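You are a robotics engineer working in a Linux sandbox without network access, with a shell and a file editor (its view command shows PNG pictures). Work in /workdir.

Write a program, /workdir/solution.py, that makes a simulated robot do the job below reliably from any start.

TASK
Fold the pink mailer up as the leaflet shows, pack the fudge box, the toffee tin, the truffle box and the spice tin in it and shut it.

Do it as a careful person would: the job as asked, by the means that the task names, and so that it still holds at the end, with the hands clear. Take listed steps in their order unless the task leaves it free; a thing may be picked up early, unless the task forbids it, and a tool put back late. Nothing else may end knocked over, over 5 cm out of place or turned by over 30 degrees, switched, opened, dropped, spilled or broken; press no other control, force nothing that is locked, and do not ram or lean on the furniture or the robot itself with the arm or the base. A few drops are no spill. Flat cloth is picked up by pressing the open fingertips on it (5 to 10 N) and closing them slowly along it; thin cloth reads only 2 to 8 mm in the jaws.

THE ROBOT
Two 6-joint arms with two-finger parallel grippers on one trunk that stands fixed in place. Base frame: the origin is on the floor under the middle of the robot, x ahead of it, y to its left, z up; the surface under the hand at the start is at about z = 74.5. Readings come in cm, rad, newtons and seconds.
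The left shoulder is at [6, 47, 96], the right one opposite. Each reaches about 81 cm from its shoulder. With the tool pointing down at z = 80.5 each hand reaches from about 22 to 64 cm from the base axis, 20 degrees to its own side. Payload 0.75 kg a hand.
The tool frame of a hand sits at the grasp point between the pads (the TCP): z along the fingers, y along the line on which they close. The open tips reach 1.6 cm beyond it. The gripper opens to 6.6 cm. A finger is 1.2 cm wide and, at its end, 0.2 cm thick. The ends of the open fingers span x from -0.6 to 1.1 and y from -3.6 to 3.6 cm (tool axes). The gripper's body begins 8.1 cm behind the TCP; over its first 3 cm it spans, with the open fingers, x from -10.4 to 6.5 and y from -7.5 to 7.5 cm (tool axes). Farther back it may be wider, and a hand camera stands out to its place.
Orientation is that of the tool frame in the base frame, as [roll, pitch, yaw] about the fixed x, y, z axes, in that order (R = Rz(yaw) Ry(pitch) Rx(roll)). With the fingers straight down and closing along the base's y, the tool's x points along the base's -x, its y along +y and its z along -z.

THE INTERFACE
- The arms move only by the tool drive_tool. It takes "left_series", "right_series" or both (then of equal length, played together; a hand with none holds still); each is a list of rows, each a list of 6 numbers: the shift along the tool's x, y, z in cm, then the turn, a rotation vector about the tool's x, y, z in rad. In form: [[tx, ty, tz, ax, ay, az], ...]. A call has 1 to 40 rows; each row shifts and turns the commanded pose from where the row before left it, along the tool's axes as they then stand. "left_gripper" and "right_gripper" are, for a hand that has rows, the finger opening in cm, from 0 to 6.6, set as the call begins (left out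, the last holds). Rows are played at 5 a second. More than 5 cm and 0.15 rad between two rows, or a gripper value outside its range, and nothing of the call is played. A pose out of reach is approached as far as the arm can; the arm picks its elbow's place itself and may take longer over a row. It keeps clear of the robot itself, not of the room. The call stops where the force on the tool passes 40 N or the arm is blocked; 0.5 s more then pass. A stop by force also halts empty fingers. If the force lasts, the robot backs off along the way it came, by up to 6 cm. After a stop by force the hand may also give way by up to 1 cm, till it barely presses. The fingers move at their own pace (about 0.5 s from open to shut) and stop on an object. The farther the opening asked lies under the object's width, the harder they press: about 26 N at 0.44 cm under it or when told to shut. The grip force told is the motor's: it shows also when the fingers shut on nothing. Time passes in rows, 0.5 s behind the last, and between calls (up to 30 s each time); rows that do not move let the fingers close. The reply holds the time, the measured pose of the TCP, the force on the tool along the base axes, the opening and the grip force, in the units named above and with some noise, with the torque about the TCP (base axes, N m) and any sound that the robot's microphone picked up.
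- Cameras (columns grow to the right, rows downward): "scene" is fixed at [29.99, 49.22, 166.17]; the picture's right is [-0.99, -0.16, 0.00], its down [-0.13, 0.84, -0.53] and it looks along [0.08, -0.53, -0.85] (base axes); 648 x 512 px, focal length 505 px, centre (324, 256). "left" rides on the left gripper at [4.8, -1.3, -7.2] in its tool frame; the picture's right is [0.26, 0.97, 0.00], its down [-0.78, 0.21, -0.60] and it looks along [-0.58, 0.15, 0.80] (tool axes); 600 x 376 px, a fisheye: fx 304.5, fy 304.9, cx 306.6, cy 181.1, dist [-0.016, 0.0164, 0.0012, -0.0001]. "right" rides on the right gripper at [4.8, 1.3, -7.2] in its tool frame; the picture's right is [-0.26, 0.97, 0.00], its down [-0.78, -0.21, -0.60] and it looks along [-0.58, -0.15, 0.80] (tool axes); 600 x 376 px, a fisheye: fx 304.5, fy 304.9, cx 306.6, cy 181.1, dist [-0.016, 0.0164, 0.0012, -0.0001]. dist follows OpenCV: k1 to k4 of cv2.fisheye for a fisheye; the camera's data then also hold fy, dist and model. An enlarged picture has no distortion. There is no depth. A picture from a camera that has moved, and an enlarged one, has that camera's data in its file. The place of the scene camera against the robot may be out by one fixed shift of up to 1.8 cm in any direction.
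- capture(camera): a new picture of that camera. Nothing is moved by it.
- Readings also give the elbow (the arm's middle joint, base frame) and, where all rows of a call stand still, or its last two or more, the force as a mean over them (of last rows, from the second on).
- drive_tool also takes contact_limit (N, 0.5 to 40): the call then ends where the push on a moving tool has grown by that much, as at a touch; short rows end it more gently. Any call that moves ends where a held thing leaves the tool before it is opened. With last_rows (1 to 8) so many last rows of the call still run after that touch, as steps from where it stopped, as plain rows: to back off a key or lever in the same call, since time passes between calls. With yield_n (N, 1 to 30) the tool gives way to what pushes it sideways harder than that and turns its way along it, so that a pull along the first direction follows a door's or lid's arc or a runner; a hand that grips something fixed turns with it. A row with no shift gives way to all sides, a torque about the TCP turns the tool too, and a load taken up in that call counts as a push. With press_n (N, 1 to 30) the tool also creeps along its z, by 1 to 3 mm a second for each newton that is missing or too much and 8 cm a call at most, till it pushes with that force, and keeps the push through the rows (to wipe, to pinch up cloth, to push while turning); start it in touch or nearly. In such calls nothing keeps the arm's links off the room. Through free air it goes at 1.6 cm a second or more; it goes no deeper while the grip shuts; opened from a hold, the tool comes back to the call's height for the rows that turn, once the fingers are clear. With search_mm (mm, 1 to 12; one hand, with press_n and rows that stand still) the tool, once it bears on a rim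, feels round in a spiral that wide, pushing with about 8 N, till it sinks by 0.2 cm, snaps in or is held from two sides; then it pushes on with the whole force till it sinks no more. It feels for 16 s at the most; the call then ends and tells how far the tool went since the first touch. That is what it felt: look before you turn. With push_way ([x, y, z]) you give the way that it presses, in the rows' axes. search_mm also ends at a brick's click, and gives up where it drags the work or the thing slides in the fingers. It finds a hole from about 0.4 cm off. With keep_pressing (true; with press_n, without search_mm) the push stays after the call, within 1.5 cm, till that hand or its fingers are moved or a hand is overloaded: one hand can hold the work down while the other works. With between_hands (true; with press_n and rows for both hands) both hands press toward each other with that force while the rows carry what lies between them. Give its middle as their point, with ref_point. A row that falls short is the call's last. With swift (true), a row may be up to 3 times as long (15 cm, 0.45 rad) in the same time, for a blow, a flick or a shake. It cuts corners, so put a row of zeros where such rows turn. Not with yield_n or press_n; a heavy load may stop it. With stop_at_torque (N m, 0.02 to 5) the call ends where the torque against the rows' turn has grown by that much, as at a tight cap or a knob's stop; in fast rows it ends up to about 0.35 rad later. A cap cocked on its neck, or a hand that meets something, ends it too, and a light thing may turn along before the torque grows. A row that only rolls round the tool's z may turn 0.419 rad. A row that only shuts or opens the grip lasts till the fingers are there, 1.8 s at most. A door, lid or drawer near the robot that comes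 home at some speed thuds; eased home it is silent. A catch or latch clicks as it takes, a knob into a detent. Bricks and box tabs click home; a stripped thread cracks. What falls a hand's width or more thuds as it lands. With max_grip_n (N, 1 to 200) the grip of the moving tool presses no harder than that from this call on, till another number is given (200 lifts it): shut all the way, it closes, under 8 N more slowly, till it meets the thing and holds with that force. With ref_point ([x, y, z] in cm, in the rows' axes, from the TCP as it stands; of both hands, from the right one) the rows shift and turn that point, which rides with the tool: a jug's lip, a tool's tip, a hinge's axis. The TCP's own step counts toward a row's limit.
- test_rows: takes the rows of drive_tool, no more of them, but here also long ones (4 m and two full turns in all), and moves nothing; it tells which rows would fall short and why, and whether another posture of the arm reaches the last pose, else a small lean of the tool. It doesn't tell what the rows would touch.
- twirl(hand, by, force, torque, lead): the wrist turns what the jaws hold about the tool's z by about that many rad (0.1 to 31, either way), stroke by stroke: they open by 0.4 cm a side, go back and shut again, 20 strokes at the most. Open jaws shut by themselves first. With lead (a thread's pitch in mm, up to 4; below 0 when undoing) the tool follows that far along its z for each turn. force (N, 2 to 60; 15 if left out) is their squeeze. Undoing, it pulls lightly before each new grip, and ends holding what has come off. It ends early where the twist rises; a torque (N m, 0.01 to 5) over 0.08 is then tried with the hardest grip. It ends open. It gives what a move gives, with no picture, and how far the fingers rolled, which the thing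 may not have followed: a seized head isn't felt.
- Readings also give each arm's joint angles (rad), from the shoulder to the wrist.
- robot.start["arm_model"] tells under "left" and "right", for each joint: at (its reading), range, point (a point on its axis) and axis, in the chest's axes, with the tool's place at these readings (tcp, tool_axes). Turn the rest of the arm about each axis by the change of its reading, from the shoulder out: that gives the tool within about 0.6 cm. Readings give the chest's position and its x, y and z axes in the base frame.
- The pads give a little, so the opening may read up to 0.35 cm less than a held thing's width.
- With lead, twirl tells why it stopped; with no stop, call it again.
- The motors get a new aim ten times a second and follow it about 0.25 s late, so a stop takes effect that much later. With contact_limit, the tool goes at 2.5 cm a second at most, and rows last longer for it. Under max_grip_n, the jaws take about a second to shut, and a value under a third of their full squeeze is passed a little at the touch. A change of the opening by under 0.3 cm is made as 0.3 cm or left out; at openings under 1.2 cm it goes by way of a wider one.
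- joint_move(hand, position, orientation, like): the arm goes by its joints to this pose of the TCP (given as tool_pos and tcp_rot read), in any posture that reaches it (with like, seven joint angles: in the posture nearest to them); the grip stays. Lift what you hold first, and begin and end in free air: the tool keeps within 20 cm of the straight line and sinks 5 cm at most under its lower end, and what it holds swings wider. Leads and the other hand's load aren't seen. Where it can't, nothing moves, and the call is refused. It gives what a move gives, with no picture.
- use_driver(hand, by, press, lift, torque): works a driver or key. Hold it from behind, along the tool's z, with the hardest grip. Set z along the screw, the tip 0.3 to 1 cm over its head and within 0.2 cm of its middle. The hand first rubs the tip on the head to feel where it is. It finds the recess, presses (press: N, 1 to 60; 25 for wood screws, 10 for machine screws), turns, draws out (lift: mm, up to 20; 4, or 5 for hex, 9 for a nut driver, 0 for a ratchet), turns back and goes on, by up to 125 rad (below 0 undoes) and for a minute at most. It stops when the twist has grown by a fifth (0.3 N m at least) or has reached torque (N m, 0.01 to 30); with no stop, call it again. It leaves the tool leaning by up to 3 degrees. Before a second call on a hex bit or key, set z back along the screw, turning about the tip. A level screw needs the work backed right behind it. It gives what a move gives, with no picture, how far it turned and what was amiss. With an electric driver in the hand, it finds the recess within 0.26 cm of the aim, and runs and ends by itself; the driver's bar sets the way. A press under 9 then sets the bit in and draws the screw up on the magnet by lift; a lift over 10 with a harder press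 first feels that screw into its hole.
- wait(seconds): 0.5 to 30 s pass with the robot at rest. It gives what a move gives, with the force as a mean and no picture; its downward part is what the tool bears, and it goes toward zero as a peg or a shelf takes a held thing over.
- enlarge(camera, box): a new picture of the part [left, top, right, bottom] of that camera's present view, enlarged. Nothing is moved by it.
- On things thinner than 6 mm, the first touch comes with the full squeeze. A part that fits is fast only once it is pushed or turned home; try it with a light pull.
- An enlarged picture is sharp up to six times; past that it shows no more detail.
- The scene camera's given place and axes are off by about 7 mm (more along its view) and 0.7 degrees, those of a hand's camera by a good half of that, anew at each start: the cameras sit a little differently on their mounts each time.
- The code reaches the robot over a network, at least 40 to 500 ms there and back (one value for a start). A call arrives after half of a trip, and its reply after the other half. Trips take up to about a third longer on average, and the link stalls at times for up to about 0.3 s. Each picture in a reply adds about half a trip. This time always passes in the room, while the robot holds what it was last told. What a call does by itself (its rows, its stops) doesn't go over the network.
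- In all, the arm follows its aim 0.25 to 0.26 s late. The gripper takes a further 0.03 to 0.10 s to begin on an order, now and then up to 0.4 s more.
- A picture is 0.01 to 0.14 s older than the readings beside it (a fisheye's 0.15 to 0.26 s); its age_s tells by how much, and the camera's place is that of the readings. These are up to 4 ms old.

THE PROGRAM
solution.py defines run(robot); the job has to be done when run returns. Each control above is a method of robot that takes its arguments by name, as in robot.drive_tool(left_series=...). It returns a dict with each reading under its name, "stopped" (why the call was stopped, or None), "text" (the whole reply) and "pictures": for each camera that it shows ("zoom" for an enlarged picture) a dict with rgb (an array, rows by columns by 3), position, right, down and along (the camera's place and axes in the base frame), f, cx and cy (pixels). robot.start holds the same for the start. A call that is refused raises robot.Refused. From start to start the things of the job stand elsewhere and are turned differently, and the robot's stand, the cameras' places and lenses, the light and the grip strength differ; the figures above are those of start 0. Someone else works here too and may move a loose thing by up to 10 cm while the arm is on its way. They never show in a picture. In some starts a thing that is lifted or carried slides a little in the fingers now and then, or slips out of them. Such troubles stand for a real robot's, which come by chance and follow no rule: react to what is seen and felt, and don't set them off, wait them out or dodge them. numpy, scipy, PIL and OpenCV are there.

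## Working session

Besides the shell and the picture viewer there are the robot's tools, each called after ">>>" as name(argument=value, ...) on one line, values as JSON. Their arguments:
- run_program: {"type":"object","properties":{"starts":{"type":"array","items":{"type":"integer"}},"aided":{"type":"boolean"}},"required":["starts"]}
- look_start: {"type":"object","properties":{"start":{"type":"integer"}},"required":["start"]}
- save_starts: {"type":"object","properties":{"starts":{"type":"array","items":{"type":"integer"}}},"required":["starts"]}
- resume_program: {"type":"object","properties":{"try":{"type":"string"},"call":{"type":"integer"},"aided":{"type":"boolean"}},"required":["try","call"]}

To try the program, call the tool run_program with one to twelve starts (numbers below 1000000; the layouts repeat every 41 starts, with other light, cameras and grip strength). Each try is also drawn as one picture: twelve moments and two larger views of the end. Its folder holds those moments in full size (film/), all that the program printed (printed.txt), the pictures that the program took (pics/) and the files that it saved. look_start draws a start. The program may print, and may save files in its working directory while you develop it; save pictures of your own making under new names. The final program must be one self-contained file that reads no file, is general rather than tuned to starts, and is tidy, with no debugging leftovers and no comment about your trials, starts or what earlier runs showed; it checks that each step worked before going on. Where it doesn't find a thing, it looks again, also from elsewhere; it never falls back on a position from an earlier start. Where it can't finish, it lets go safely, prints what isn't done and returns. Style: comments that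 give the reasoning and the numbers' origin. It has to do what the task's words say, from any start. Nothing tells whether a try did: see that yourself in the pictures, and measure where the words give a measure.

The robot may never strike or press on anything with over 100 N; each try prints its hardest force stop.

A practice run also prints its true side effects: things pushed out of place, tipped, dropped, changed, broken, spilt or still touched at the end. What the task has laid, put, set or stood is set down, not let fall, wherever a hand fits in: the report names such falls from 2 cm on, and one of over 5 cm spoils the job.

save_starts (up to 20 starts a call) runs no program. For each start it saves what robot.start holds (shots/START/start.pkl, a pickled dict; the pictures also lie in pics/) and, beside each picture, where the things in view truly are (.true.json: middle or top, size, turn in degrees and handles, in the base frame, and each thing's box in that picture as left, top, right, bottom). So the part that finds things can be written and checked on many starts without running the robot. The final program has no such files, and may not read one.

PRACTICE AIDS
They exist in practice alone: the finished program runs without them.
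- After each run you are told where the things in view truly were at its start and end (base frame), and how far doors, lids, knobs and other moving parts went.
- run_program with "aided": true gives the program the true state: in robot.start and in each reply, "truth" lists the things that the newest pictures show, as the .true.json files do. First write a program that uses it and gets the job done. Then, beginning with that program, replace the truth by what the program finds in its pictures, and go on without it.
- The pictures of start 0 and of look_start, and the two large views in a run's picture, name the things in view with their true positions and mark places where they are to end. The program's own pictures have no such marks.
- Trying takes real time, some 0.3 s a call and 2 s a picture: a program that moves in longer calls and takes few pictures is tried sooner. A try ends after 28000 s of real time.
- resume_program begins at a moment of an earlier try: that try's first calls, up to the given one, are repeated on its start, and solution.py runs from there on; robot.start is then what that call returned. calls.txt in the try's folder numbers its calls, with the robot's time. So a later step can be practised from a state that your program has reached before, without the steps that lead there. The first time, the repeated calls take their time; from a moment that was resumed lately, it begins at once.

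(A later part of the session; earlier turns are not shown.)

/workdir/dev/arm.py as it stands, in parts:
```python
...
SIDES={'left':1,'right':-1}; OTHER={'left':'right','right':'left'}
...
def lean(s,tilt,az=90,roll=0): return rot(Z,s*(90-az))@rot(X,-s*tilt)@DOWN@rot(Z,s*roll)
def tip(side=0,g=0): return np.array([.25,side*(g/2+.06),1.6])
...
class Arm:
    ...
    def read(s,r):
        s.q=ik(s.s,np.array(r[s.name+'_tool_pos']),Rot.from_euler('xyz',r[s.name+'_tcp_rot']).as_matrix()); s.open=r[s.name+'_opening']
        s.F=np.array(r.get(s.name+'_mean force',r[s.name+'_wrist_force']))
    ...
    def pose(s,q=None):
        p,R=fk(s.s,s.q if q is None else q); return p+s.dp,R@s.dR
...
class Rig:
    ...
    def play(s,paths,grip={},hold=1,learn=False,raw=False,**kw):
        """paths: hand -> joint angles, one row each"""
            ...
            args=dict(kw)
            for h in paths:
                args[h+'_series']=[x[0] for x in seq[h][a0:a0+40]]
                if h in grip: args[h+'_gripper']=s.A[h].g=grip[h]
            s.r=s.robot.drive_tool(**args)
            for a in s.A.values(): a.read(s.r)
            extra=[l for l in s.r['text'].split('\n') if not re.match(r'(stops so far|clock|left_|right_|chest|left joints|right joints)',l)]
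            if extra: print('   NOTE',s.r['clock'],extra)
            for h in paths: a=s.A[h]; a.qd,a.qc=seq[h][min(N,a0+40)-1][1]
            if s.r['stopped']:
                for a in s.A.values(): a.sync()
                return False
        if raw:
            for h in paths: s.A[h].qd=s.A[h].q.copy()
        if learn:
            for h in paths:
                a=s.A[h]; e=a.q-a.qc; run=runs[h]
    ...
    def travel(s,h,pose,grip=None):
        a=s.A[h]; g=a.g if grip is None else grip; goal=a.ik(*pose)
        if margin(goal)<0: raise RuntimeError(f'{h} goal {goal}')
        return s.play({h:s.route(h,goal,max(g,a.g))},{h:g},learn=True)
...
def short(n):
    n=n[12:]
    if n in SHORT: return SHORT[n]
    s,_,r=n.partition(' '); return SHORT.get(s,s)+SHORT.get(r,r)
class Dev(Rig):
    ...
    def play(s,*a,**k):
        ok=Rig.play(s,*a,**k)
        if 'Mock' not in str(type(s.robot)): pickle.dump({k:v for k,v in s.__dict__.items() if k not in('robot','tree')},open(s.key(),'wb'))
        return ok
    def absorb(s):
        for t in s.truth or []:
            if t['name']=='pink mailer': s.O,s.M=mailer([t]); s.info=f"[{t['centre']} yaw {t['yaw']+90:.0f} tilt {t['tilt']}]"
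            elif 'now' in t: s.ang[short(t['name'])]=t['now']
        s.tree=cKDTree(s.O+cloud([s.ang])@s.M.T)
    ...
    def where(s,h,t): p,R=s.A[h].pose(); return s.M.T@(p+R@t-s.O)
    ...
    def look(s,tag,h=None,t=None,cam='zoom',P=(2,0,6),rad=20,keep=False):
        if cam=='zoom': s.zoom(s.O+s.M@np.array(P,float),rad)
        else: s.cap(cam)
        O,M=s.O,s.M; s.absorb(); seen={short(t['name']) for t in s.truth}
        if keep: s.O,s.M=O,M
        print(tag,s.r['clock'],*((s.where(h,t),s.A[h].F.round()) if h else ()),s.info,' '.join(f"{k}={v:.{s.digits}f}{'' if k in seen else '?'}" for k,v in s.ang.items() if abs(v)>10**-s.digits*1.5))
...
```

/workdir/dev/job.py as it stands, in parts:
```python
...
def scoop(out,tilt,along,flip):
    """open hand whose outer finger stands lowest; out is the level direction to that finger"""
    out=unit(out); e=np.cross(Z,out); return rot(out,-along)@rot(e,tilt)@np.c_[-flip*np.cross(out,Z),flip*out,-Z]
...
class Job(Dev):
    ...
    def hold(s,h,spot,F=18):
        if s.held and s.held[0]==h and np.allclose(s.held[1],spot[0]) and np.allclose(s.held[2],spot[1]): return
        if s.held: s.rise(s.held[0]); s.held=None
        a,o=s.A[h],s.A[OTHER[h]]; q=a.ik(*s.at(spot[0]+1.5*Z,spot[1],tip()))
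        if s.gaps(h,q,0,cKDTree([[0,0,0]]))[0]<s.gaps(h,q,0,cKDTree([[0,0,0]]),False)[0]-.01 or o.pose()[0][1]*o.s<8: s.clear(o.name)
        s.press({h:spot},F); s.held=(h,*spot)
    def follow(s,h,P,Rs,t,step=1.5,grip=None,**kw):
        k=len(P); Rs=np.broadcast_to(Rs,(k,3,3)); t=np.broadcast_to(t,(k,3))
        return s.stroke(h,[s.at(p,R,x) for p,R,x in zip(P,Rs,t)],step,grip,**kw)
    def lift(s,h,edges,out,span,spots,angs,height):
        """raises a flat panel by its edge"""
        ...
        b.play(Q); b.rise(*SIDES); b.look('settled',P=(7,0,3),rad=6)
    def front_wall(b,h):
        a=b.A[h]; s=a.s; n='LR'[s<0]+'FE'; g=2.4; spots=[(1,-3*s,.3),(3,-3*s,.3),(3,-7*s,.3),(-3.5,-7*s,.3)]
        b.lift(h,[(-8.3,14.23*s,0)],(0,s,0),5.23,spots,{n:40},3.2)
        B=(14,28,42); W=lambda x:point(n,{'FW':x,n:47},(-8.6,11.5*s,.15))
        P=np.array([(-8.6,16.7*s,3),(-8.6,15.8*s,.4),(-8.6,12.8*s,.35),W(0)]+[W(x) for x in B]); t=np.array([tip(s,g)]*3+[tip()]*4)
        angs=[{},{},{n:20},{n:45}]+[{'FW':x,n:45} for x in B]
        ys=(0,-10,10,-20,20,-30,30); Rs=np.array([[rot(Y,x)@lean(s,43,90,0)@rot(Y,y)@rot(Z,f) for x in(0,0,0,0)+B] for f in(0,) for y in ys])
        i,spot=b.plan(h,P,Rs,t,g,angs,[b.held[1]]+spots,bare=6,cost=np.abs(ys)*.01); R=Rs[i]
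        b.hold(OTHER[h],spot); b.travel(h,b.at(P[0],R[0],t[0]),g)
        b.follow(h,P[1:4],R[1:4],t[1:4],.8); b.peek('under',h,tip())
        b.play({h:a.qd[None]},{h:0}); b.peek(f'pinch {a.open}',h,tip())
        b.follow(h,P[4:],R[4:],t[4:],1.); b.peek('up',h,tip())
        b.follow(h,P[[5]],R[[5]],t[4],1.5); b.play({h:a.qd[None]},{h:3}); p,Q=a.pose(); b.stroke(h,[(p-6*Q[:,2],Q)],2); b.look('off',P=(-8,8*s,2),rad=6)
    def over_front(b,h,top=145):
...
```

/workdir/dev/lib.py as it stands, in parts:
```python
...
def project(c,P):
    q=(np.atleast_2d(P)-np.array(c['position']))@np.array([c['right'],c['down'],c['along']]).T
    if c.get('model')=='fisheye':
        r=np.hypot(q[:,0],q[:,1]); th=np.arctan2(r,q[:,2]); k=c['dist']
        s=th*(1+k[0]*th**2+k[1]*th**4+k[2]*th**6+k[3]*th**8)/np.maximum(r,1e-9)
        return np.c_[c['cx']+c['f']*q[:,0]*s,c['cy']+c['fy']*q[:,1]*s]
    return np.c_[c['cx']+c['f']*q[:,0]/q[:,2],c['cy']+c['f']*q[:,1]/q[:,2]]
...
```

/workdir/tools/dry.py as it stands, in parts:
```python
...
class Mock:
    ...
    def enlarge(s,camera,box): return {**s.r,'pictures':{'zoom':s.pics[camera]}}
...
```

View /workdir/pics/a.png

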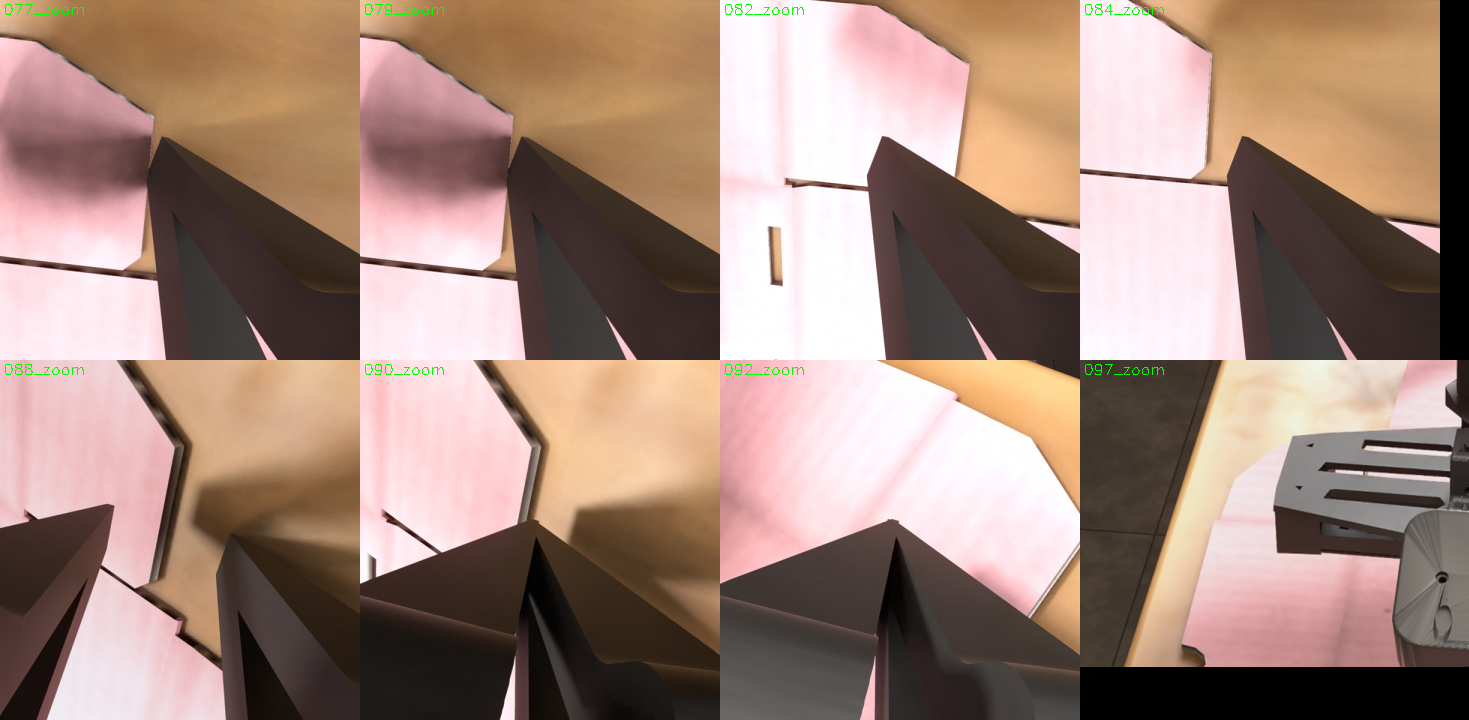

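```bash
cd /workdir; for r in 030 036 037 038 039 040 043 044; do echo "== $r"; grep -v "^  plan" runs/${r}_start5/printed.txt | cut -c1-130 | head -22; done
```

```text
== 030
down [ -1 -32  -5  -7   3   5] 22 6.55 42.3 [-0.34 22.46  0.04] [-5.  3. 15.] [[32.8, -2.1, 74.6] yaw 0 tilt 0] 
light [  1 -15  -1  -5   2   4] 24 6.61 43.7 [-0.34 22.46  0.03] [-2.  3.  6.] [[32.8, -2.1, 74.6] yaw 0 tilt 0] 
in [  2 -14  -1 -10   5   6] 25 4.99 45.4 [-0.39 21.66  0.24] [-4.  3.  4.] [[32.8, -2.1, 74.6] yaw 0 tilt 0] 
in [ 10 -11  -1   0   6   4] 26 3.62 47.0 [-0.21 21.4   0.23] [1. 5. 3.] [[32.9, -2.2, 74.6] yaw -1 tilt 0] LWT=0.4 LIW=0.5
up [10  0  0  5  5  1] 26 3.6 48.4 [-0.25 21.42  0.2 ] [ 2.  4. -1.] [[32.9, -2.2, 74.6] yaw -1 tilt 0] LWT=0.3 LIW=0.5
up [10  8  0  3  5  2] 25 3.68 49.8 [-0.29 21.41  0.19] [ 2.  5. -1.] [[32.9, -2.2, 74.6] yaw -1 tilt 0] LWT=0.3 LIW=0.5
up [12 17  0  7  9 -6] 26 3.62 51.3 [-0.38 21.42  0.23] [ 3.  6. -4.] [[32.9, -2.3, 74.6] yaw -1 tilt 0] LWT=0.3 LIW=0.5
up [13 27  0  9  8 -6] 25 3.68 52.7 [-0.37 21.42  0.23] [ 7.  5. -7.] [[32.9, -2.3, 74.6] yaw -1 tilt 0] LWT=0.3 LIW=0.5
up [15 32  0  4 12  0] 26 3.68 54.1 [-0.39 21.34  0.43] [ 4.  6. -9.] [[32.9, -2.3, 74.6] yaw -1 tilt 0] LWT=1.0 LIW=1.2
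up [17 33  0  8 11  0] 28 3.74 55.5 [-0.24 21.29  0.75] [ 7.  5. -7.] [[33.0, -2.3, 74.6] yaw -1 tilt 0] LWT=2.6 LIW=3.1
up [21 29  3  4 10  7] 29 3.74 56.9 [ 0.13 21.04  1.65] [ 5.  7. -5.] [[33.1, -2.4, 74.6] yaw -2 tilt 0] LWT=6.9 LIW=8.1
up [20 24  2  2 14 12] 28 3.71 58.3 [ 0.38 20.61  2.65] [ 4.  7. -2.] [[33.2, -2.5, 74.6] yaw -3 tilt 0] LWT=11.7 LIW=13.3
up [16 23  2  0 11  4] 28 3.62 59.7 [ 0.5  20.09  3.5 ] [ 1.  7. -4.] [[33.2, -2.5, 74.6] yaw -3 tilt 0] LWT=14.4 LIW=20.5
== 036
in [14 -7 -2  7  3  0] [17.35 13.54  0.09] [5. 2. 4.] LWG=1.0 RWG=0.2
press [  8 -17  -1   6   5  -1] [17.14 13.58 -0.06] [-14.  15.   7.] LWG=0.3 RWG=0.2
push [24  7 -4 19 10 -2] [17.15 13.48 -0.06] [-1. 11.  2.] LWG=0.3 RWG=0.2
(1, 2) [20 33 -3 13  7 -3] [16.92 13.49 -0.06] [13. -2. -6.] LWG=0.3 RWG=0.2
(3, 5) [20 38 -4  9  7  0] [16.84 13.51 -0.06] [12. -2. -6.] LWG=0.4 RWG=0.2
(7, 10) [18 39  6  9 10  0] [16.71 13.48  0.2 ] [ 3.  5. -8.] LWG=1.1 RWG=0.2
(14, 18) [ 1 33  8 -6 -5  6] [16.22 12.2   0.98] [-2.  2. -7.] LWG=0.4 RWG=0.2
(24, 30) [ 0 34  0 -7  3  3] [16.07 11.79  1.8 ] [-1.  2. -6.] LWG=0.4 RWG=0.2
(37, 45) [ 0 -6 -2 -2  5  4] [16.27 11.41  2.76] [-15.  13.   2.] LWG=0.4 RWG=0.2
off [ -3  38 -21  -3  17   0] [16.17 14.13  2.74] [ 19. -13.  -5.] LWG=0.4 RWG=0.2
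 32.2 [[33.4, -2.5, 74.7] yaw -4 tilt 0] LWG=0.4 RWG=0.2
== 037
15 0 0 1 0 3.6 | [17.83 13.89  0.01] [13.43 -0.01] 14  (0.16 3.1 15) (0.29 4.9 15) (0.61 8.6 16) (0.72 10.1 17)
15 0 0 -1 0 3.6 | [17.68 13.86 -0.03] [13.36 -0.06] 13  (0.03 1.0 14) (0.30 3.9 15) (0.50 6.5 16) (0.56 7.4 17)
Traceback (most recent call last):
  File "solution.py", line 18, in run
    for v in ((15,0,0,1,0),(15,0,0,-1,0),(15,-6,0,-1,0),(15,6,10,1,0),(15,6,-10,1,0),(8,0,0,1,0),(24,0,0,1,0)): trial(*v)
                                                                                                                ~~~~~^^^^
  File "solution.py", line 8, in trial
    b.travel(h,b.at(E+out*.8+2.5*Z,R,t),6.6); b.follow(h,[E+out*.8+Z],R,t,1)
    ~~~~~~~~^^^^^^^^^^^^^^^^^^^^^^^^^^^^^^^^
  File "/workdir/dev/arm.py", line 154, in travel
    if margin(goal)<0: raise RuntimeError(f'{h} goal {goal}')
                       ^^^^^^^^^^^^^^^^^^^^^^^^^^^^^^^^^^^^^^
RuntimeError: left goal [-0.62  1.3   0.27 -0.28  1.54  2.62]
== 038
15 12 12 -1 0 3.6 | [17.62 14.1  -0.07] [13.53 -0.11] 11  (-0.02 1.2 13) (0.16 3.8 13) (0.30 5.1 15) (0.73 10.7 16)
15 12 12 1 0 3.6 | [17.7  13.98 -0.05] [13.42 -0.09] 12  (-0.04 0.3 13) (0.12 1.8 15) (0.26 3.4 15) (0.51 6.6 16)
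15 12 -12 1 0 3.6 | [17.85 14.15 -0.03] [13.41  0.01] 11  (0.30 -0.0 -1) (0.60 0.0 -1) (1.03 0.0 0) (1.53 0.0 0)
15 12 0 1 0 3.6 | [17.57 13.93 -0.03] [13.39 -0.02] 14  (0.07 1.4 15) (0.89 1.0 2) (1.29 1.0 2) (1.31 1.0 -0)
15 22 15 1 0 3.6 | [17.61 14.11  0.02] [13.57 -0.02] 12  (-0.03 1.2 13) (0.07 2.1 15) (0.34 5.5 15) (0.62 8.9 16)
15 22 30 1 0 3.6 | [17.89 13.75  0.26] [12.59  0.36] 2  (0.23 0.0 -0) (0.53 0.0 -1) (1.14 0.0 -1) (1.26 0.0 -0)
8 12 12 1 0 3.6 | [17.78 14.01  0.  ] [13.44 -0.03] 11  (0.03 0.8 13) (0.10 1.9 14) (0.20 2.9 15) (0.47 6.2 15)
24 12 12 1 0 3.6 | [17.56 14.04 -0.07] [13.45 -0.07] 12  (0.06 1.3 14) (0.20 3.0 14) (0.50 6.8 15) (1.66 0.0 6)
15 12 12 1 0 4.4 | [17.69 13.83 -0.03] [13.63 -0.03] 11  (0.04 0.8 12) (0.00 0.6 13) (0.26 3.8 15) (0.44 5.9 15)
15 12 12 1 0.012 3.6 | [17.66 13.95 -0.06] [13.57 -0.06] 15  (0.01 0.6 25) (0.18 2.6 26) (0.23 3.6 28) (0.67 8.8 29)
== 039
  lift (array([17.6 , 13.05,  0.  ]), 10, -1)
in [  9 -11  -2   2   6   0] [17.7  13.04 -0.16] [-9. 12.  8.] 
up [ 1 37 -3  0  3  0] [17.58 10.87  3.01] [ 11. -11.  -6.] LWG=8
off [ -2  35 -10  -2   1   0] [17.56 13.57  2.85] [ 17. -15.  -6.] LWG=8
2 48.2 [17.83 10.86  0.45] [-16.  11.   5.] [[33.5, -2.7, 74.7] yaw -7 tilt 0] LWG=12
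3 50.0 [17.19 10.    3.05] [ 16.  -9. -10.] [[33.6, -2.8, 74.7] yaw -7 tilt 0] BW=6 LID=3 LWG=25
4 51.8 [15.72  9.97  6.23] [ 15.  -6. -10.] [[33.3, -2.6, 74.9] yaw -5 tilt 2] BW=12 LID=7 LWG=37
5 53.8 [12.73  9.73  9.7 ] [12. -5. -8.] [[33.0, -2.5, 74.6] yaw -4 tilt 0] LID=7? LWG=24
6 55.8 [ 8.82  9.53 11.85] [11. -7. -7.] [[33.0, -2.6, 74.6] yaw -4 tilt 0] LID=7? LWG=24?
7 57.8 [ 4.67  9.62 12.43] [ 8. -7. -8.] [[33.0, -2.6, 74.6] yaw -4 tilt 0] LID=7? LWG=24?
8 59.6 [ 1.25  9.52 11.61] [ 3. -4.  5.] [[33.0, -2.6, 74.6] yaw -4 tilt 0] LID=7? LWG=24?
off 62.2 [[33.0, -2.6, 74.6] yaw -4 tilt 0] LID=7? LWG=24?
== 040
  lift (array([17.6 , 13.05,  0.  ]), 10, -1)
in [  8 -10  -5   2   9   0] [17.68 13.07 -0.16] [-6.  9.  8.] 
up [17 35 -6  6 14  2] [18.   11.71  3.16] [ 6.  1. -4.] LWG=43
off [ -3  35 -11  -3   6  -1] [17.88 14.41  3.02] [ 18. -14.  -4.] LWG=18
under [ 3 -6 -1 -2 11  0] [17.95  9.75  1.55] [-14.   8.   5.] LWG=20
pinch 0.29 [  1  -6  -7 -17  10  -3] [18.07  9.38  1.91] [-11.   7.   8.] LWG=38
up [  5  17  -8  -4  -7 -27] [10.71  9.75 12.2 ] [10. -9. -8.] BW=16 LID=30 LWG=35 ROW=5 RWT=3 RIW=3 RFE=3
off 53.4 [[32.8, -2.4, 74.7] yaw -4 tilt 0] BW=16? LID=30? LWG=20
[[20.3  16.    6.32]
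 [20.3   6.    6.32]]
under 66.4 [20.09  5.98  6.14] [-17.  11.   4.] [[32.8, -2.4, 74.7] yaw -4 tilt 0] LID=10 LWG=20
up 70.1 [-0.87  5.58 13.7 ] [ 9. -7. -6.] [[32.8, -2.5, 74.7] yaw -4 tilt 0] LID=10? LWG=20?
off 74.3 [[32.8, -2.5, 74.7] yaw -4 tilt 0] LID=10 LWG=20
== 043
  lift (array([-11.48,   5.  ,   0.  ]), -10, 1, 9, 22)
in [ -6 -15   0   2   6  -8] [-11.39   4.98   0.06] [-4.  5.  6.] BW=39 LID=11 LWG=18?
up [-3 22  1  6  4 -4] [-9.07  4.11  4.32] [ 2. -6. -7.] BW=39 LID=11 LWG=18?
off [ 0 21 -5  8  3 -4] [-11.65   4.33   4.56] [  7. -14.  -5.] BW=39 LID=11 LWG=18?
{} [ -5 -16   9  16   3 -14] [-12.34   4.91   0.56] [-6. 11.  4.] BW=39? LID=11? LWG=18?
{'FW': 35} [-3 24  7  5  0 -3] [-10.42   5.09   1.52] [-2.  1. -8.] BW=39? LID=11? LWG=18?
{'FW': 50} [-1 24 10  1 -3  1] [-9.39  5.16  2.4 ] [-2.  2. -8.] BW=39? LID=11? LWG=18?
{'FW': 65} [-1  0  7  3 -1 -4] [-8.    5.05  3.25] [-5.  9. -1.] BW=39 LID=11? LWG=18?
{'FW': 80} [ -3 -17  14   6  -9  -9] [-6.66  5.04  3.84] [-9. 13.  2.] BW=39 LID=11? LWG=18?
{'FW': 95} [ -4 -17  13   6  -8 -10] [-5.74  5.    4.29] [-9. 12.  2.] BW=39 LID=11? LWG=18?
{'FW': 110} [ -3 -15   7   6  -4  -9] [-4.56  4.94  4.18] [-10.  12.   2.] BW=39 LID=11? LWG=18?
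{'FW': 125} [ -3 -18  12   6  -6 -10] [-3.63  4.99  3.74] [-9. 12.  2.] BW=39 LID=11? LWG=18?
{'FW': 145} [ -3 -16   9  -1   2  -2] [-2.52  4.82  2.82] [-9. 11.  3.] BW=39 LID=11? LWG=18?
off [ 0 24 -5  4 -6 -4] [-9.35  5.12  7.81] [  7. -12.  -5.] BW=39? LID=11? LWG=18?
later 141.2 [[35.5, -1.4, 74.7] yaw 0 tilt 0] BW=39? LID=11? LWG=18?
== 044
  lift (array([-11.48,   5.  ,   0.  ]), -10, 1, 9, 22)
in [ -5 -14   0  -1   7   0] [-11.27   4.73   0.03] [-5.  5.  5.] BW=39 LID=11 LWG=18?
push [-15 -14   0  -1   7   0] [-11.27   4.72   0.02] [-5.  6.  4.] BW=39 LID=11 LWG=18?
up [-13  22   0   5   1  -5] [-8.87  3.69  4.43] [ 4. -7. -7.] BW=39 LID=11 LWG=18?
off [-6 23 -1  4 -3  0] [-11.84   3.79   4.51] [  6. -12.  -4.] BW=39 LID=11 LWG=18?
Traceback (most recent call last):
  File "solution.py", line 7, in run
    b.over_front('left')
    ~~~~~~~~~~~~^^^^^^^^
  File "/workdir/dev/job.py", line 129, in over_front
    a=b.A[h]; s=a.s; R,f,E=b.R; fw=b.ang['FW']; assert fw>5; g=6.6; t=tip(f,g)
                                                       ^^^^
AssertionError
```

```bash
cd /workdir; python3 - <<'E'
s=open('dev/arm.py').read()
s=s.replace("a.qd,a.qc=seq[h][min(N,a0+40)-1][1]","a.qd,a.qc=np.array(seq[h][min(N,a0+40)-1][1])")
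open('dev/arm.py','w').write(s)
s=open('dev/job.py').read()
s=s.replace("    def front_wall(b,h):\n","""    def front_direct(b,h):
        s=SIDES[h]; b.lift(h,[(-11.48,v*s,0) for v in(2.6,5)],(-1,0,0),5.83,[(u,-v*s,.3) for u,v in((1,0),(3,0),(1,3),(1,6))],{'FW':40},3.8)
    def front_wall(b,h):
""")
open('dev/job.py','w').write(s)
E
cat > solution.py <<'E'
import sys; sys.path.insert(0,'/workdir/dev')
from job import *
def run(robot):
    b=Job(robot); b.ang.update(BW=39,LID=11,LWG=18); b.truth=None; b.absorb()
    b.front_direct('left'); b.look('',P=(-8,0,1),rad=4)
    if b.ang['FW']<10: b.front_wall('left')
    b.over_front('left')
E
```

```text
(no output)
```

>>> resume_program(try="041_start5", call=48, aided=true)

```text
start 5: the program crashed; ended at 157 s after 47 calls; force stops 1, the hardest at 48 N; side effects: gift is still touched; picture: runs/048_start5/film.png
truly, at the start (base frame, cm): pink mailer middle [33.4, -2.4, 74.6], turned -93.0 degrees; fudge box middle [41.5, 40.4, 76.3], turned 143.0 degrees; pink mailer inside top [33.8, -2.4, 74.8], turned -93.0 degrees; toffee tin middle [35.6, 33.6, 76.3], turned 132.0 degrees; truffle box middle [34.4, -45.9, 76.3], turned 6.0 degrees; spice tin middle [34.0, -36.9, 76.3], turned -5.0 degrees; pink mailer left outer wall middle [34.2, 9.8, 74.6], turned to -0.0 degrees (shut 90.0, open 0.0); pink mailer left wall top middle [34.4, 13.1, 74.6], turned to 0.0 degrees (shut 90.0, open 0.0); pink mailer left inner wall middle [34.6, 16.2, 74.6], turned to 0.0 degrees (shut 90.0, open 0.0); pink mailer left front ear middle [25.7, 9.6, 74.6], turned to -0.0 degrees (shut 90.0, open 0.0); pink mailer left back ear middle [42.5, 8.6, 74.6], turned to 0.0 degrees (shut 90.0, open 0.0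); pink mailer right inner wall middle [32.3, -21.0, 74.6], turned to 0.0 degrees (shut 90.0, open 0.0); pink mailer right wall top middle [32.5, -17.8, 74.6], turned to 0.0 degrees (shut 90.0, open 0.0); pink mailer front wall middle [24.9, -1.9, 74.6], turned to 0.0 degrees (shut 90.0, open 0.0); pink mailer back wall middle [42.0, -2.9, 74.6], turned to -0.0 degrees (shut 90.0, open 0.0); pink mailer right outer wall middle [32.7, -14.6, 74.6], turned to -0.0 degrees (shut 90.0, open 0.0)
truly, at the end (base frame, cm): pink mailer middle [35.5, -2.0, 74.6], turned -88.0 degrees; fudge box middle [41.5, 40.4, 76.3], turned 143.0 degrees; pink mailer inside top [35.9, -2.0, 74.8], turned -88.0 degrees; toffee tin middle [35.6, 33.6, 76.3], turned 132.0 degrees; truffle box middle [34.4, -45.9, 76.3], turned 6.0 degrees; spice tin middle [34.0, -36.9, 76.3], turned -5.0 degrees; pink mailer back wall middle [43.4, -1.8, 76.5], turned to 38.9 degrees (shut 90.0, open 0.0); pink mailer left inner wall middle [35.0, 16.6, 74.7], turned to 0.2 degrees (shut 90.0, open 0.0); pink mailer left wall top middle [35.0, 13.5, 74.7], turned to -0.2 degrees (shut 90.0, open 0.0); pink mailer right outer wall middle [35.8, -14.3, 74.7], turned to 0.1 degrees (shut 90.0, open 0.0); pink mailer left outer wall middle [35.1, 10.2, 74.7], turned to 0.0 degrees (shut 90.0, open 0.0); pink mailer left front ear middle [26.7, 9.2, 74.7], turned to 0.0 degrees (shut 90.0, open 0.0); pink mailer front wall middle [27.0, -2.3, 74.7], turned to 0.0 degrees (shut 90.0, open 0.0); pink mailer right back ear middle [43.6, -13.3, 76.4], turned to 0.6 degrees (shut 90.0, open 0.0); pink mailer right wall top middle [35.9, -17.5, 74.7], turned to -0.2 degrees (shut 90.0, open 0.0); pink mailer right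 front ear middle [27.4, -13.7, 74.7], turned to 1.2 degrees (shut 90.0, open 0.0)
truly, parts that move: pink mailer left outer wall turns from 90 (shut) to 0 (open) degrees: -0 at the start, -0 to 0.1 on the way, 0 at the end; pink mailer left wall top turns from 90 (shut) to 0 (open) degrees: 0 at the start, -0.2 to 0 on the way, -0.2 at the end; pink mailer left inner wall turns from 90 (shut) to 0 (open) degrees: 0 at the start, 0 to 0.2 on the way, 0.2 at the end; pink mailer left front ear turns from 90 (shut) to 0 (open) degrees: -0 at the start, -0 to -0 on the way, 0 at the end; pink mailer left back ear turns from 90 (shut) to 0 (open) degrees: 0 at the start, 0 to 0 on the way, 0 at the end; pink mailer right inner wall turns from 90 (shut) to 0 (open) degrees: 0 at the start, 0 to 0.2 on the way, 0.2 at the end; pink mailer right wall top turns from 90 (shut) to 0 (open) degrees: 0 at the start, -0.2 to 0 on the way, -0.2 at the end; pink mailer front wall turns from 90 (shut) to 0 (open) degrees: 0 at the start, 0 to 1.1 on the way, 0 at the end
  plan 38 [3.38 0.52 5.42] hold ((1, 0, 0.3), 25, 100, -90) [2.13 5.96 5.22] 3.3
  lift (array([-11.48,   5.  ,   0.  ]), -10, 1, 9, 22)
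in [ -5 -15   0   0   8  -3] [-11.39   4.93   0.07] [-4.  4.  6.] BW=39 LID=11 LWG=18?
push [-14 -13  -1  -1   7  -5] [-11.37   4.89   0.03] [-5. -1.  5.] BW=39 LID=11 LWG=18?
up [-2 21  0  4  3 -6] [-8.58  4.18  4.44] [ 5. -9. -6.] BW=39 LID=11 LWG=18?
off [ 2 25 -5  6  0  0] [-11.08   4.43   4.52] [  7. -13.  -5.] BW=39 LID=11 LWG=18?
 115.7 [[35.5, -1.4, 74.6] yaw 0 tilt 0] BW=39 LID=11 LWG=18?
  plan 0 [3.79 4.49 7.67] hold ((1, -3, 0.3), 0, 90, -90) [2.65 7.8  4.55] 5.3
  lift (array([-8.3 , 14.23,  0.  ]), -10, 1, 13, 12)
in [  5 -13   2   9   4  -8] [-8.73 14.18  0.2 ] [-1.  6.  6.] BW=39 LID=11? LWG=18?
push [  9 -12   2   8   0  -6] [-8.83 14.03  0.18] [-1.  8.  6.] BW=39 LID=11? LWG=18?
push [ 12 -12   2   8   2  -1] [-8.93 14.02  0.16] [-2. 11.  4.] BW=39 LID=11? LWG=18?
up [ 3 23  3 -3  3  4] [-9.02 11.9   3.91] [ 2. -2. -6.] BW=39 LID=11? LWG=18?
off [-5 18 -6  3  2 -9] [-9.18 14.51  4.21] [  7. -11.  -5.] BW=39 LID=11? LWG=18?
  plan 0 [2.05 1.7  4.73] hold (array([ 1. , -3. ,  0.3]), 0, 90, -90) [2.65 7.8  4.55] 7.3
   NOTE 146.7 ['stopped in row 7 (left hand): the force on the tool passed its limit at 48 N (the readings are from after the stop); the commanded pose is now the measured one']
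under [0 0 0 0 0 0] [-8.41 13.9   1.53] [ 2. -4.  0.] BW=39 LID=11? LWG=18?
pinch 0.0 [1 0 0 2 1 1] [-8.44 13.95  1.51] [ 1. -3. -1.] BW=39 LID=11? LWG=18?
up [ 0 -8 10 -2  0  4] [-6.81 10.97  3.22] [-10.   6.   5.] BW=39 LID=11? LWG=18?
off 156.4 [[35.5, -2.0, 74.6] yaw 2 tilt 0] BW=39 LID=11? LWG=18?
Traceback (most recent call last):
  File "solution.py", line 7, in run
    b.over_front('left')
    ~~~~~~~~~~~~^^^^^^^^
  File "/workdir/dev/job.py", line 140, in over_front
    a=b.A[h]; s=a.s; fw=b.ang['FW']; assert fw>10; g=6.6; v=3.2*s
                                            ^^^^^
AssertionError
```

```bash
cd /workdir; cat > solution.py <<'E'
import sys; sys.path.insert(0,'/workdir/dev')
from job import *
def run(robot):
    b=Job(robot); b.ang.update(BW=39,LID=11,LWG=18); b.truth=None; b.absorb(); h='left'; a=b.A[h]; e=np.eye(6)
    b.hold('right',(np.array([1,-3,.3]),lean(-1,0,90,-90)))
    def ang(n,t):
        c=dict(pickle.load(open('/workdir/shots/5/start.pkl','rb'))['pictures'][h],position=np.array([4.8,-1.3,-7.2]),right=[.26,.97,0],down=[-.78,.21,-.6],along=[-.58,.15,.8]); x,y=project(c,t)[0]
        T=robot.enlarge(camera=h,box=[int(x-60),int(y-40),int(x+40),int(y+40)]).get('truth') or []
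        return [x['now'] for x in T if 'now' in x and short(x['name'])==n]
    def trial(n,E,out,tl,al,y,f):
        E=np.array(E,float); out=np.array(out,float); R=rot(Z,y)@scoop(out,tl,al,f); cor=lambda g:tip(f,g)-.5*np.sign(R[2,0])*X*(al!=0); t=cor(6.6)
        try: b.travel(h,b.at(E+out*.8+2.5*Z,R,t),6.6)
        except RuntimeError as x: return print(x)
        b.follow(h,[E+out*.7+.7*Z],R,t,1)
        at=lambda q:(lambda p,Q:b.M.T@(p+Q@t))(*a.pose(q)); J=np.array([at(a.q+1e-4*x)-at(a.q) for x in e])*1e4
        b.play({h:a.qc+np.outer(np.linspace(.25,1,4),e[1])*(b.where(h,t)[2]+.9)/-J[1,2]},raw=True)
        q=a.q+e[1]*.016; b.play({h:q[None]},{h:5},raw=True,hold=0); b.play({h:q[None]},{h:3.4},raw=True); t=cor(3.4)
        L=lambda:f"({b.where(h,t)[1]:.2f} {b.where(h,t)[2]:.2f} {ang(n,t)} j1 {(a.q-a.qc)[0]*1e3:.0f} j2 {(a.q-a.qc)[1]*1e3:.0f})"
        S=[L()]
        for d in(.026,.036,.042,.048,.056,.066): b.play({h:(q-e[1]*d)[None]},raw=True,hold=0); S.append(L())
        print(tl,al,y,f,*S); p=b.where(h,t); b.follow(h,[p+out*1.5+Z*.5,p+out*2+2*Z],R,t,1,hold=0)
    for v in((13,-10,-12,1),(13,10,12,1),(13,0,0,1),(22,-10,-12,1),(13,-22,-12,1),(4,-10,-12,1),(38,0,0,1)): trial('LFE',(-8.3,14.23,0),(0,1,0),*v)
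E
tools/py tools/dry.py t94.5 | tail -3 | cut -c1-200
```

```text
4 -10 -12 1 (14.97 -2.52 [] j1 -4 j2 26) (14.43 -1.53 [] j1 -3 j2 26) (14.23 -1.14 [] j1 -3 j2 26) (14.11 -0.91 [] j1 -3 j2 26) (13.99 -0.67 [] j1 -3 j2 26) (13.84 -0.36 [] j1 -3 j2 26) (13.65 0.04 []
38 0 0 1 (15.01 -1.62 [] j1 -6 j2 28) (14.52 -0.64 [] j1 -5 j2 28) (14.34 -0.26 [] j1 -5 j2 28) (14.24 -0.03 [] j1 -5 j2 28) (14.13 0.20 [] j1 -5 j2 28) (13.99 0.51 [] j1 -5 j2 28) (13.82 0.89 [] j1 -
dry ok 204.5
```

>>> resume_program(try="041_start5", call=48, aided=true)

```text
start 5: the program ran to its end; ended at 218 s after 137 calls; force stops 0; side effects: gift is still touched; picture: runs/049_start5/film.png
truly, at the start (base frame, cm): pink mailer middle [33.4, -2.4, 74.6], turned -93.0 degrees; fudge box middle [41.5, 40.4, 76.3], turned 143.0 degrees; pink mailer inside top [33.8, -2.4, 74.8], turned -93.0 degrees; toffee tin middle [35.6, 33.6, 76.3], turned 132.0 degrees; truffle box middle [34.4, -45.9, 76.3], turned 6.0 degrees; spice tin middle [34.0, -36.9, 76.3], turned -5.0 degrees; pink mailer left outer wall middle [34.2, 9.8, 74.6], turned to -0.0 degrees (shut 90.0, open 0.0); pink mailer left wall top middle [34.4, 13.1, 74.6], turned to 0.0 degrees (shut 90.0, open 0.0); pink mailer left inner wall middle [34.6, 16.2, 74.6], turned to 0.0 degrees (shut 90.0, open 0.0); pink mailer left front ear middle [25.7, 9.6, 74.6], turned to -0.0 degrees (shut 90.0, open 0.0); pink mailer left back ear middle [42.5, 8.6, 74.6], turned to 0.0 degrees (shut 90.0, open 0.0); pink mailer right inner wall middle [32.3, -21.0, 74.6], turned to 0.0 degrees (shut 90.0, open 0.0); pink mailer right wall top middle [32.5, -17.8, 74.6], turned to 0.0 degrees (shut 90.0, open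 0.0); pink mailer front wall middle [24.9, -1.9, 74.6], turned to 0.0 degrees (shut 90.0, open 0.0); pink mailer back wall middle [42.0, -2.9, 74.6], turned to -0.0 degrees (shut 90.0, open 0.0); pink mailer right outer wall middle [32.7, -14.6, 74.6], turned to -0.0 degrees (shut 90.0, open 0.0)
truly, at the end (base frame, cm): pink mailer middle [35.7, -1.7, 74.6], turned -88.0 degrees; fudge box middle [41.5, 40.4, 76.3], turned 143.0 degrees; pink mailer inside top [36.1, -1.7, 74.8], turned -88.0 degrees; toffee tin middle [35.6, 33.6, 76.3], turned 132.0 degrees; truffle box middle [34.4, -45.9, 76.3], turned 6.0 degrees; spice tin middle [34.0, -36.9, 76.3], turned -5.0 degrees; pink mailer back wall middle [43.6, -1.5, 76.5], turned to 39.0 degrees (shut 90.0, open 0.0); pink mailer left front ear middle [26.9, 9.5, 74.7], turned to -0.0 degrees (shut 90.0, open 0.0); pink mailer right outer wall middle [36.1, -13.9, 74.7], turned to 0.1 degrees (shut 90.0, open 0.0); pink mailer left wall top middle [35.2, 13.8, 74.7], turned to -0.2 degrees (shut 90.0, open 0.0); pink mailer front wall middle [27.2, -2.0, 74.7], turned to 0.0 degrees (shut 90.0, open 0.0); pink mailer left inner wall middle [35.1, 17.0, 74.7], turned to 0.2 degrees (shut 90.0, open 0.0); pink mailer right back ear middle [43.8, -12.9, 76.4], turned to 0.6 degrees (shut 90.0, open 0.0); pink mailer left outer wall middle [35.3, 10.5, 74.7], turned to 0.0 degrees (shut 90.0, open 0.0); pink mailer right wall top middle [36.2, -17.2, 74.7], turned to -0.2 degrees (shut 90.0, open 0.0); pink mailer right front ear middle [27.6, -13.4, 74.7], turned to 1.1 degrees (shut 90.0, open 0.0)
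truly, parts that move: pink mailer left outer wall turns from 90 (shut) to 0 (open) degrees: -0 at the start, -0 to -0 on the way, 0 at the end; pink mailer left wall top turns from 90 (shut) to 0 (open) degrees: 0 at the start, -0.2 to 0 on the way, -0.2 at the end; pink mailer left inner wall turns from 90 (shut) to 0 (open) degrees: 0 at the start, 0 to 0.2 on the way, 0.2 at the end; pink mailer left front ear turns from 90 (shut) to 0 (open) degrees: -0 at the start, -0 to 9.1 on the way, -0 at the end; pink mailer left back ear turns from 90 (shut) to 0 (open) degrees: 0 at the start, 0 to 0 on the way, 0 at the end; pink mailer right inner wall turns from 90 (shut) to 0 (open) degrees: 0 at the start, 0 to 0.2 on the way, 0.2 at the end; pink mailer right wall top turns from 90 (shut) to 0 (open) degrees: 0 at the start, -0.2 to 0 on the way, -0.2 at the end; pink mailer front wall turns from 90 (shut) to 0 (open) degrees: 0 at the start, 0 to 0 on the way, 0 at the end
13 -10 -12 1 (14.06 0.17 [0.2] j1 7 j2 -11) (14.06 0.14 [0.3] j1 7 j2 15) (14.06 0.18 [0.6] j1 7 j2 24) (14.04 0.23 [1.2] j1 7 j2 30) (13.97 0.33 [2.5] j1 6 j2 34) (13.96 0.56 [5.3] j1 6 j2 35) (13.81 0.93 [9.1] j1 5 j2 35)
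13 10 12 1 (14.16 0.11 [-0.0] j1 2 j2 -14) (14.13 0.10 [0.0] j1 4 j2 13) (14.12 0.13 [0.1] j1 3 j2 23) (13.84 0.55 [0.0] j1 3 j2 17) (13.72 0.78 [0.0] j1 3 j2 18) (13.53 1.14 [0.0] j1 -0 j2 18) (13.33 1.50 [0.0] j1 0 j2 19)
13 0 0 1 (14.04 0.17 [0.0] j1 1 j2 -13) (13.94 0.19 [0.0] j1 2 j2 14) (13.93 0.22 [-0.0] j1 1 j2 22) (13.70 0.61 [-0.0] j1 2 j2 20) (13.66 0.83 [-0.0] j1 1 j2 19) (13.45 1.16 [-0.0] j1 1 j2 20) (13.26 1.61 [-0.0] j1 1 j2 20)
22 -10 -12 1 (13.68 0.47 [-0.0] j1 3 j2 -9) (13.65 0.49 [-0.0] j1 3 j2 18) (13.50 0.77 [-0.0] j1 1 j2 21) (13.38 1.05 [-0.0] j1 1 j2 21) (13.24 1.29 [-0.0] j1 1 j2 20) (13.14 1.60 [-0.0] j1 1 j2 20) (13.06 2.04 [-0.0] j1 1 j2 19)
13 -22 -12 1 (13.76 0.42 [0.3] j1 3 j2 -10) (13.76 0.40 [0.3] j1 3 j2 17) (13.75 0.42 [0.5] j1 3 j2 26) (13.76 0.46 [1.0] j1 3 j2 31) (13.72 0.59 [2.1] j1 3 j2 34) (13.24 1.30 [1.0] j1 4 j2 25) (12.99 1.77 [1.0] j1 1 j2 23)
4 -10 -12 1 (13.90 0.16 [0.2] j1 7 j2 -14) (13.90 0.13 [0.1] j1 7 j2 13) (13.91 0.15 [0.3] j1 6 j2 22) (13.90 0.17 [0.6] j1 5 j2 27) (13.86 0.30 [2.0] j1 6 j2 31) (13.80 0.62 [5.6] j1 6 j2 30) (13.76 0.84 [8.0] j1 5 j2 34)
38 0 0 1 (14.17 0.87 [-0.0] j1 -0 j2 -5) (14.03 1.24 [-0.0] j1 0 j2 12) (13.88 1.62 [-0.0] j1 1 j2 13) (13.89 1.73 [-0.0] j1 1 j2 15) (13.75 2.00 [-0.0] j1 0 j2 15) (13.57 2.41 [-0.0] j1 0 j2 14) (13.44 2.80 [-0.0] j1 1 j2 14)
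```

```bash
cd /workdir; cat > solution.py <<'E'
import sys; sys.path.insert(0,'/workdir/dev')
from job import *
def run(robot):
    b=Job(robot); b.ang.update(BW=39,LID=11,LWG=18); b.truth=None; b.absorb(); h='left'; a=b.A[h]; e=np.eye(6)
    b.hold('right',(np.array([1,-3,.3]),lean(-1,0,90,-90)))
    def ang(n,t):
        c=dict(pickle.load(open('/workdir/shots/5/start.pkl','rb'))['pictures'][h],position=np.array([4.8,-1.3,-7.2]),right=[.26,.97,0],down=[-.78,.21,-.6],along=[-.58,.15,.8]); x,y=project(c,t)[0]
        T=robot.enlarge(camera=h,box=[int(x-60),int(y-40),int(x+40),int(y+40)]).get('truth') or []
        return [x['now'] for x in T if 'now' in x and short(x['name'])==n],[x['centre'][:2]+[x['yaw']+90] for x in T if x['name']=='pink mailer']
    def trial(n,E,out,span,tl,al,y,f,extra,rows):
        E=np.array(E,float); out=np.array(out,float); R=rot(Z,y)@scoop(out,tl,al,f); cor=lambda g:tip(f,g)-.5*np.sign(R[2,0])*X*(al!=0); t=cor(6.6)
        b.travel(h,b.at(E+out*.8+2.5*Z,R,t),6.6)
        b.follow(h,[E+out*.7+.7*Z],R,t,1)
        at=lambda q:(lambda p,Q:b.M.T@(p+Q@t))(*a.pose(q)); J=np.array([at(a.q+1e-4*x)-at(a.q) for x in e])*1e4
        b.play({h:a.qc+np.outer(np.linspace(.25,1,4),e[1])*(b.where(h,t)[2]+.9)/-J[1,2]},raw=True)
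        q=a.q+e[1]*.018; b.play({h:q[None]},{h:5},raw=True,hold=0); b.play({h:q[None]},{h:3.4},raw=True); t=cor(3.4)
        L=lambda:print('  ',b.where(h,t),*ang(n,t),((a.q-a.qc)*1e3).astype(int))
        print(tl,al,y,f,extra); L()
        way=-np.sign(J[0]@out); q[0]=a.q[0]+way*.011; b.play({h:q[None]},raw=True,hold=0); L()
        Q=[q-e[1]*.046*x for x in(.5,1)]
        for z in np.linspace(.5,3.2,5):
            inward=span-np.sqrt(span**2-z**2)+extra*min(z,2.2); d2=z/J[1,2]
            Q.append(Q[1]+e[1]*d2+e[0]*(-inward-d2*J[1]@out)/(J[0]@out))
        k=0
        for m in rows: b.play({h:np.array(Q[k:k+m])},raw=True,hold=0); k+=m; L()
        p=b.where(h,t); b.follow(h,[p+out*1.5+Z*.5,p+out*3+1*Z],R,t,1,hold=0); L()
    trial('LFE',(-8.3,14.23,0),(0,1,0),5.23,13,-10,-12,1,.3,[2,1,1,1,1,1])
E
tools/py tools/dry.py t94.5 | tail -1 | cut -c1-200
```

```text
dry ok 116.9
```

>>> resume_program(try="041_start5", call=48, aided=true)

```text
start 5: the program ran to its end; ended at 120 s after 26 calls; force stops 0; side effects: gift is still touched; picture: runs/050_start5/film.png
truly, at the start (base frame, cm): pink mailer middle [33.4, -2.4, 74.6], turned -93.0 degrees; fudge box middle [41.5, 40.4, 76.3], turned 143.0 degrees; pink mailer inside top [33.8, -2.4, 74.8], turned -93.0 degrees; toffee tin middle [35.6, 33.6, 76.3], turned 132.0 degrees; truffle box middle [34.4, -45.9, 76.3], turned 6.0 degrees; spice tin middle [34.0, -36.9, 76.3], turned -5.0 degrees; pink mailer left outer wall middle [34.2, 9.8, 74.6], turned to -0.0 degrees (shut 90.0, open 0.0); pink mailer left wall top middle [34.4, 13.1, 74.6], turned to 0.0 degrees (shut 90.0, open 0.0); pink mailer left inner wall middle [34.6, 16.2, 74.6], turned to 0.0 degrees (shut 90.0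, open 0.0); pink mailer left front ear middle [25.7, 9.6, 74.6], turned to -0.0 degrees (shut 90.0, open 0.0); pink mailer left back ear middle [42.5, 8.6, 74.6], turned to 0.0 degrees (shut 90.0, open 0.0); pink mailer right inner wall middle [32.3, -21.0, 74.6], turned to 0.0 degrees (shut 90.0, open 0.0); pink mailer right wall top middle [32.5, -17.8, 74.6], turned to 0.0 degrees (shut 90.0, open 0.0); pink mailer front wall middle [24.9, -1.9, 74.6], turned to 0.0 degrees (shut 90.0, open 0.0); pink mailer back wall middle [42.0, -2.9, 74.6], turned to -0.0 degrees (shut 90.0, open 0.0); pink mailer right outer wall middle [32.7, -14.6, 74.6], turned to -0.0 degrees (shut 90.0, open 0.0)
truly, at the end (base frame, cm): pink mailer middle [35.7, -1.8, 74.6], turned -88.0 degrees; fudge box middle [41.5, 40.4, 76.3], turned 143.0 degrees; pink mailer inside top [36.1, -1.8, 74.8], turned -88.0 degrees; toffee tin middle [35.6, 33.6, 76.3], turned 132.0 degrees; truffle box middle [34.4, -45.9, 76.3], turned 6.0 degrees; spice tin middle [34.0, -36.9, 76.3], turned -5.0 degrees; pink mailer left front ear middle [26.9, 9.3, 75.0], turned to 7.8 degrees (shut 90.0, open 0.0); pink mailer back wall middle [43.6, -1.5, 76.5], turned to 39.0 degrees (shut 90.0, open 0.0); pink mailer right outer wall middle [36.2, -14.1, 74.7], turned to 0.1 degrees (shut 90.0, open 0.0); pink mailer front wall middle [27.2, -2.1, 74.6], turned to 0.0 degrees (shut 90.0, open 0.0); pink mailer left outer wall middle [35.3, 10.4, 74.7], turned to 0.2 degrees (shut 90.0, open 0.0); pink mailer right back ear middle [43.9, -13.0, 76.4], turned to 0.6 degrees (shut 90.0, open 0.0); pink mailer left wall top middle [35.2, 13.7, 74.7], turned to -0.2 degrees (shut 90.0, open 0.0); pink mailer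 left inner wall middle [35.1, 16.8, 74.7], turned to 0.2 degrees (shut 90.0, open 0.0); pink mailer right wall top middle [36.3, -17.3, 74.7], turned to -0.2 degrees (shut 90.0, open 0.0); pink mailer right front ear middle [27.7, -13.6, 74.7], turned to 1.1 degrees (shut 90.0, open 0.0)
truly, parts that move: pink mailer left outer wall turns from 90 (shut) to 0 (open) degrees: -0 at the start, -0 to 0.3 on the way, 0.2 at the end; pink mailer left wall top turns from 90 (shut) to 0 (open) degrees: 0 at the start, -0.2 to 0 on the way, -0.2 at the end; pink mailer left inner wall turns from 90 (shut) to 0 (open) degrees: 0 at the start, 0 to 0.2 on the way, 0.2 at the end; pink mailer left front ear turns from 90 (shut) to 0 (open) degrees: -0 at the start, -0 to 21.4 on the way, 7.8 at the end; pink mailer left back ear turns from 90 (shut) to 0 (open) degrees: 0 at the start, 0 to 0 on the way, 0 at the end; pink mailer right inner wall turns from 90 (shut) to 0 (open) degrees: 0 at the start, 0 to 0.2 on the way, 0.2 at the end; pink mailer right wall top turns from 90 (shut) to 0 (open) degrees: 0 at the start, -0.2 to 0 on the way, -0.2 at the end; pink mailer front wall turns from 90 (shut) to 0 (open) degrees: 0 at the start, 0 to 0.1 on the way, 0 at the end
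13 -10 -12 1 0.3
   [-8.51 13.98  0.16] [0.1] [[35.7, -1.5, 1.0]] [  6  -9   0  12  13 -11]
   [-8.51 13.98  0.15] [-0.0] [[35.7, -1.5, 1.0]] [ 10 -10   1  13  11 -10]
   [-8.55 13.93  0.23] [1.4] [[35.7, -1.6, 1.0]] [ 8 31  5 11  6 -8]
   [-8.6  13.88  0.55] [4.9] [[35.7, -1.6, 1.0]] [  6  36   5  12  12 -11]
   [-8.61 13.58  1.24] [13.0] [[35.7, -1.7, 2.0]] [ 3 35  8 10 14 -9]
   [-8.59 13.26  1.99] [21.4] [[35.7, -1.8, 2.0]] [ 6 33  9  8 15 -9]
   [-8.44 12.31  3.19] [7.8] [[35.7, -1.8, 2.0]] [ 2 23  4  1  8 -4]
   [-8.49 11.69  4.12] [7.8] [[35.7, -1.8, 2.0]] [ 0 18  3  0  4 -3]
   [-8.31 14.5   5.18] [7.8] [[35.7, -1.8, 2.0]] [ -4  22 -13   3   2  -4]
```

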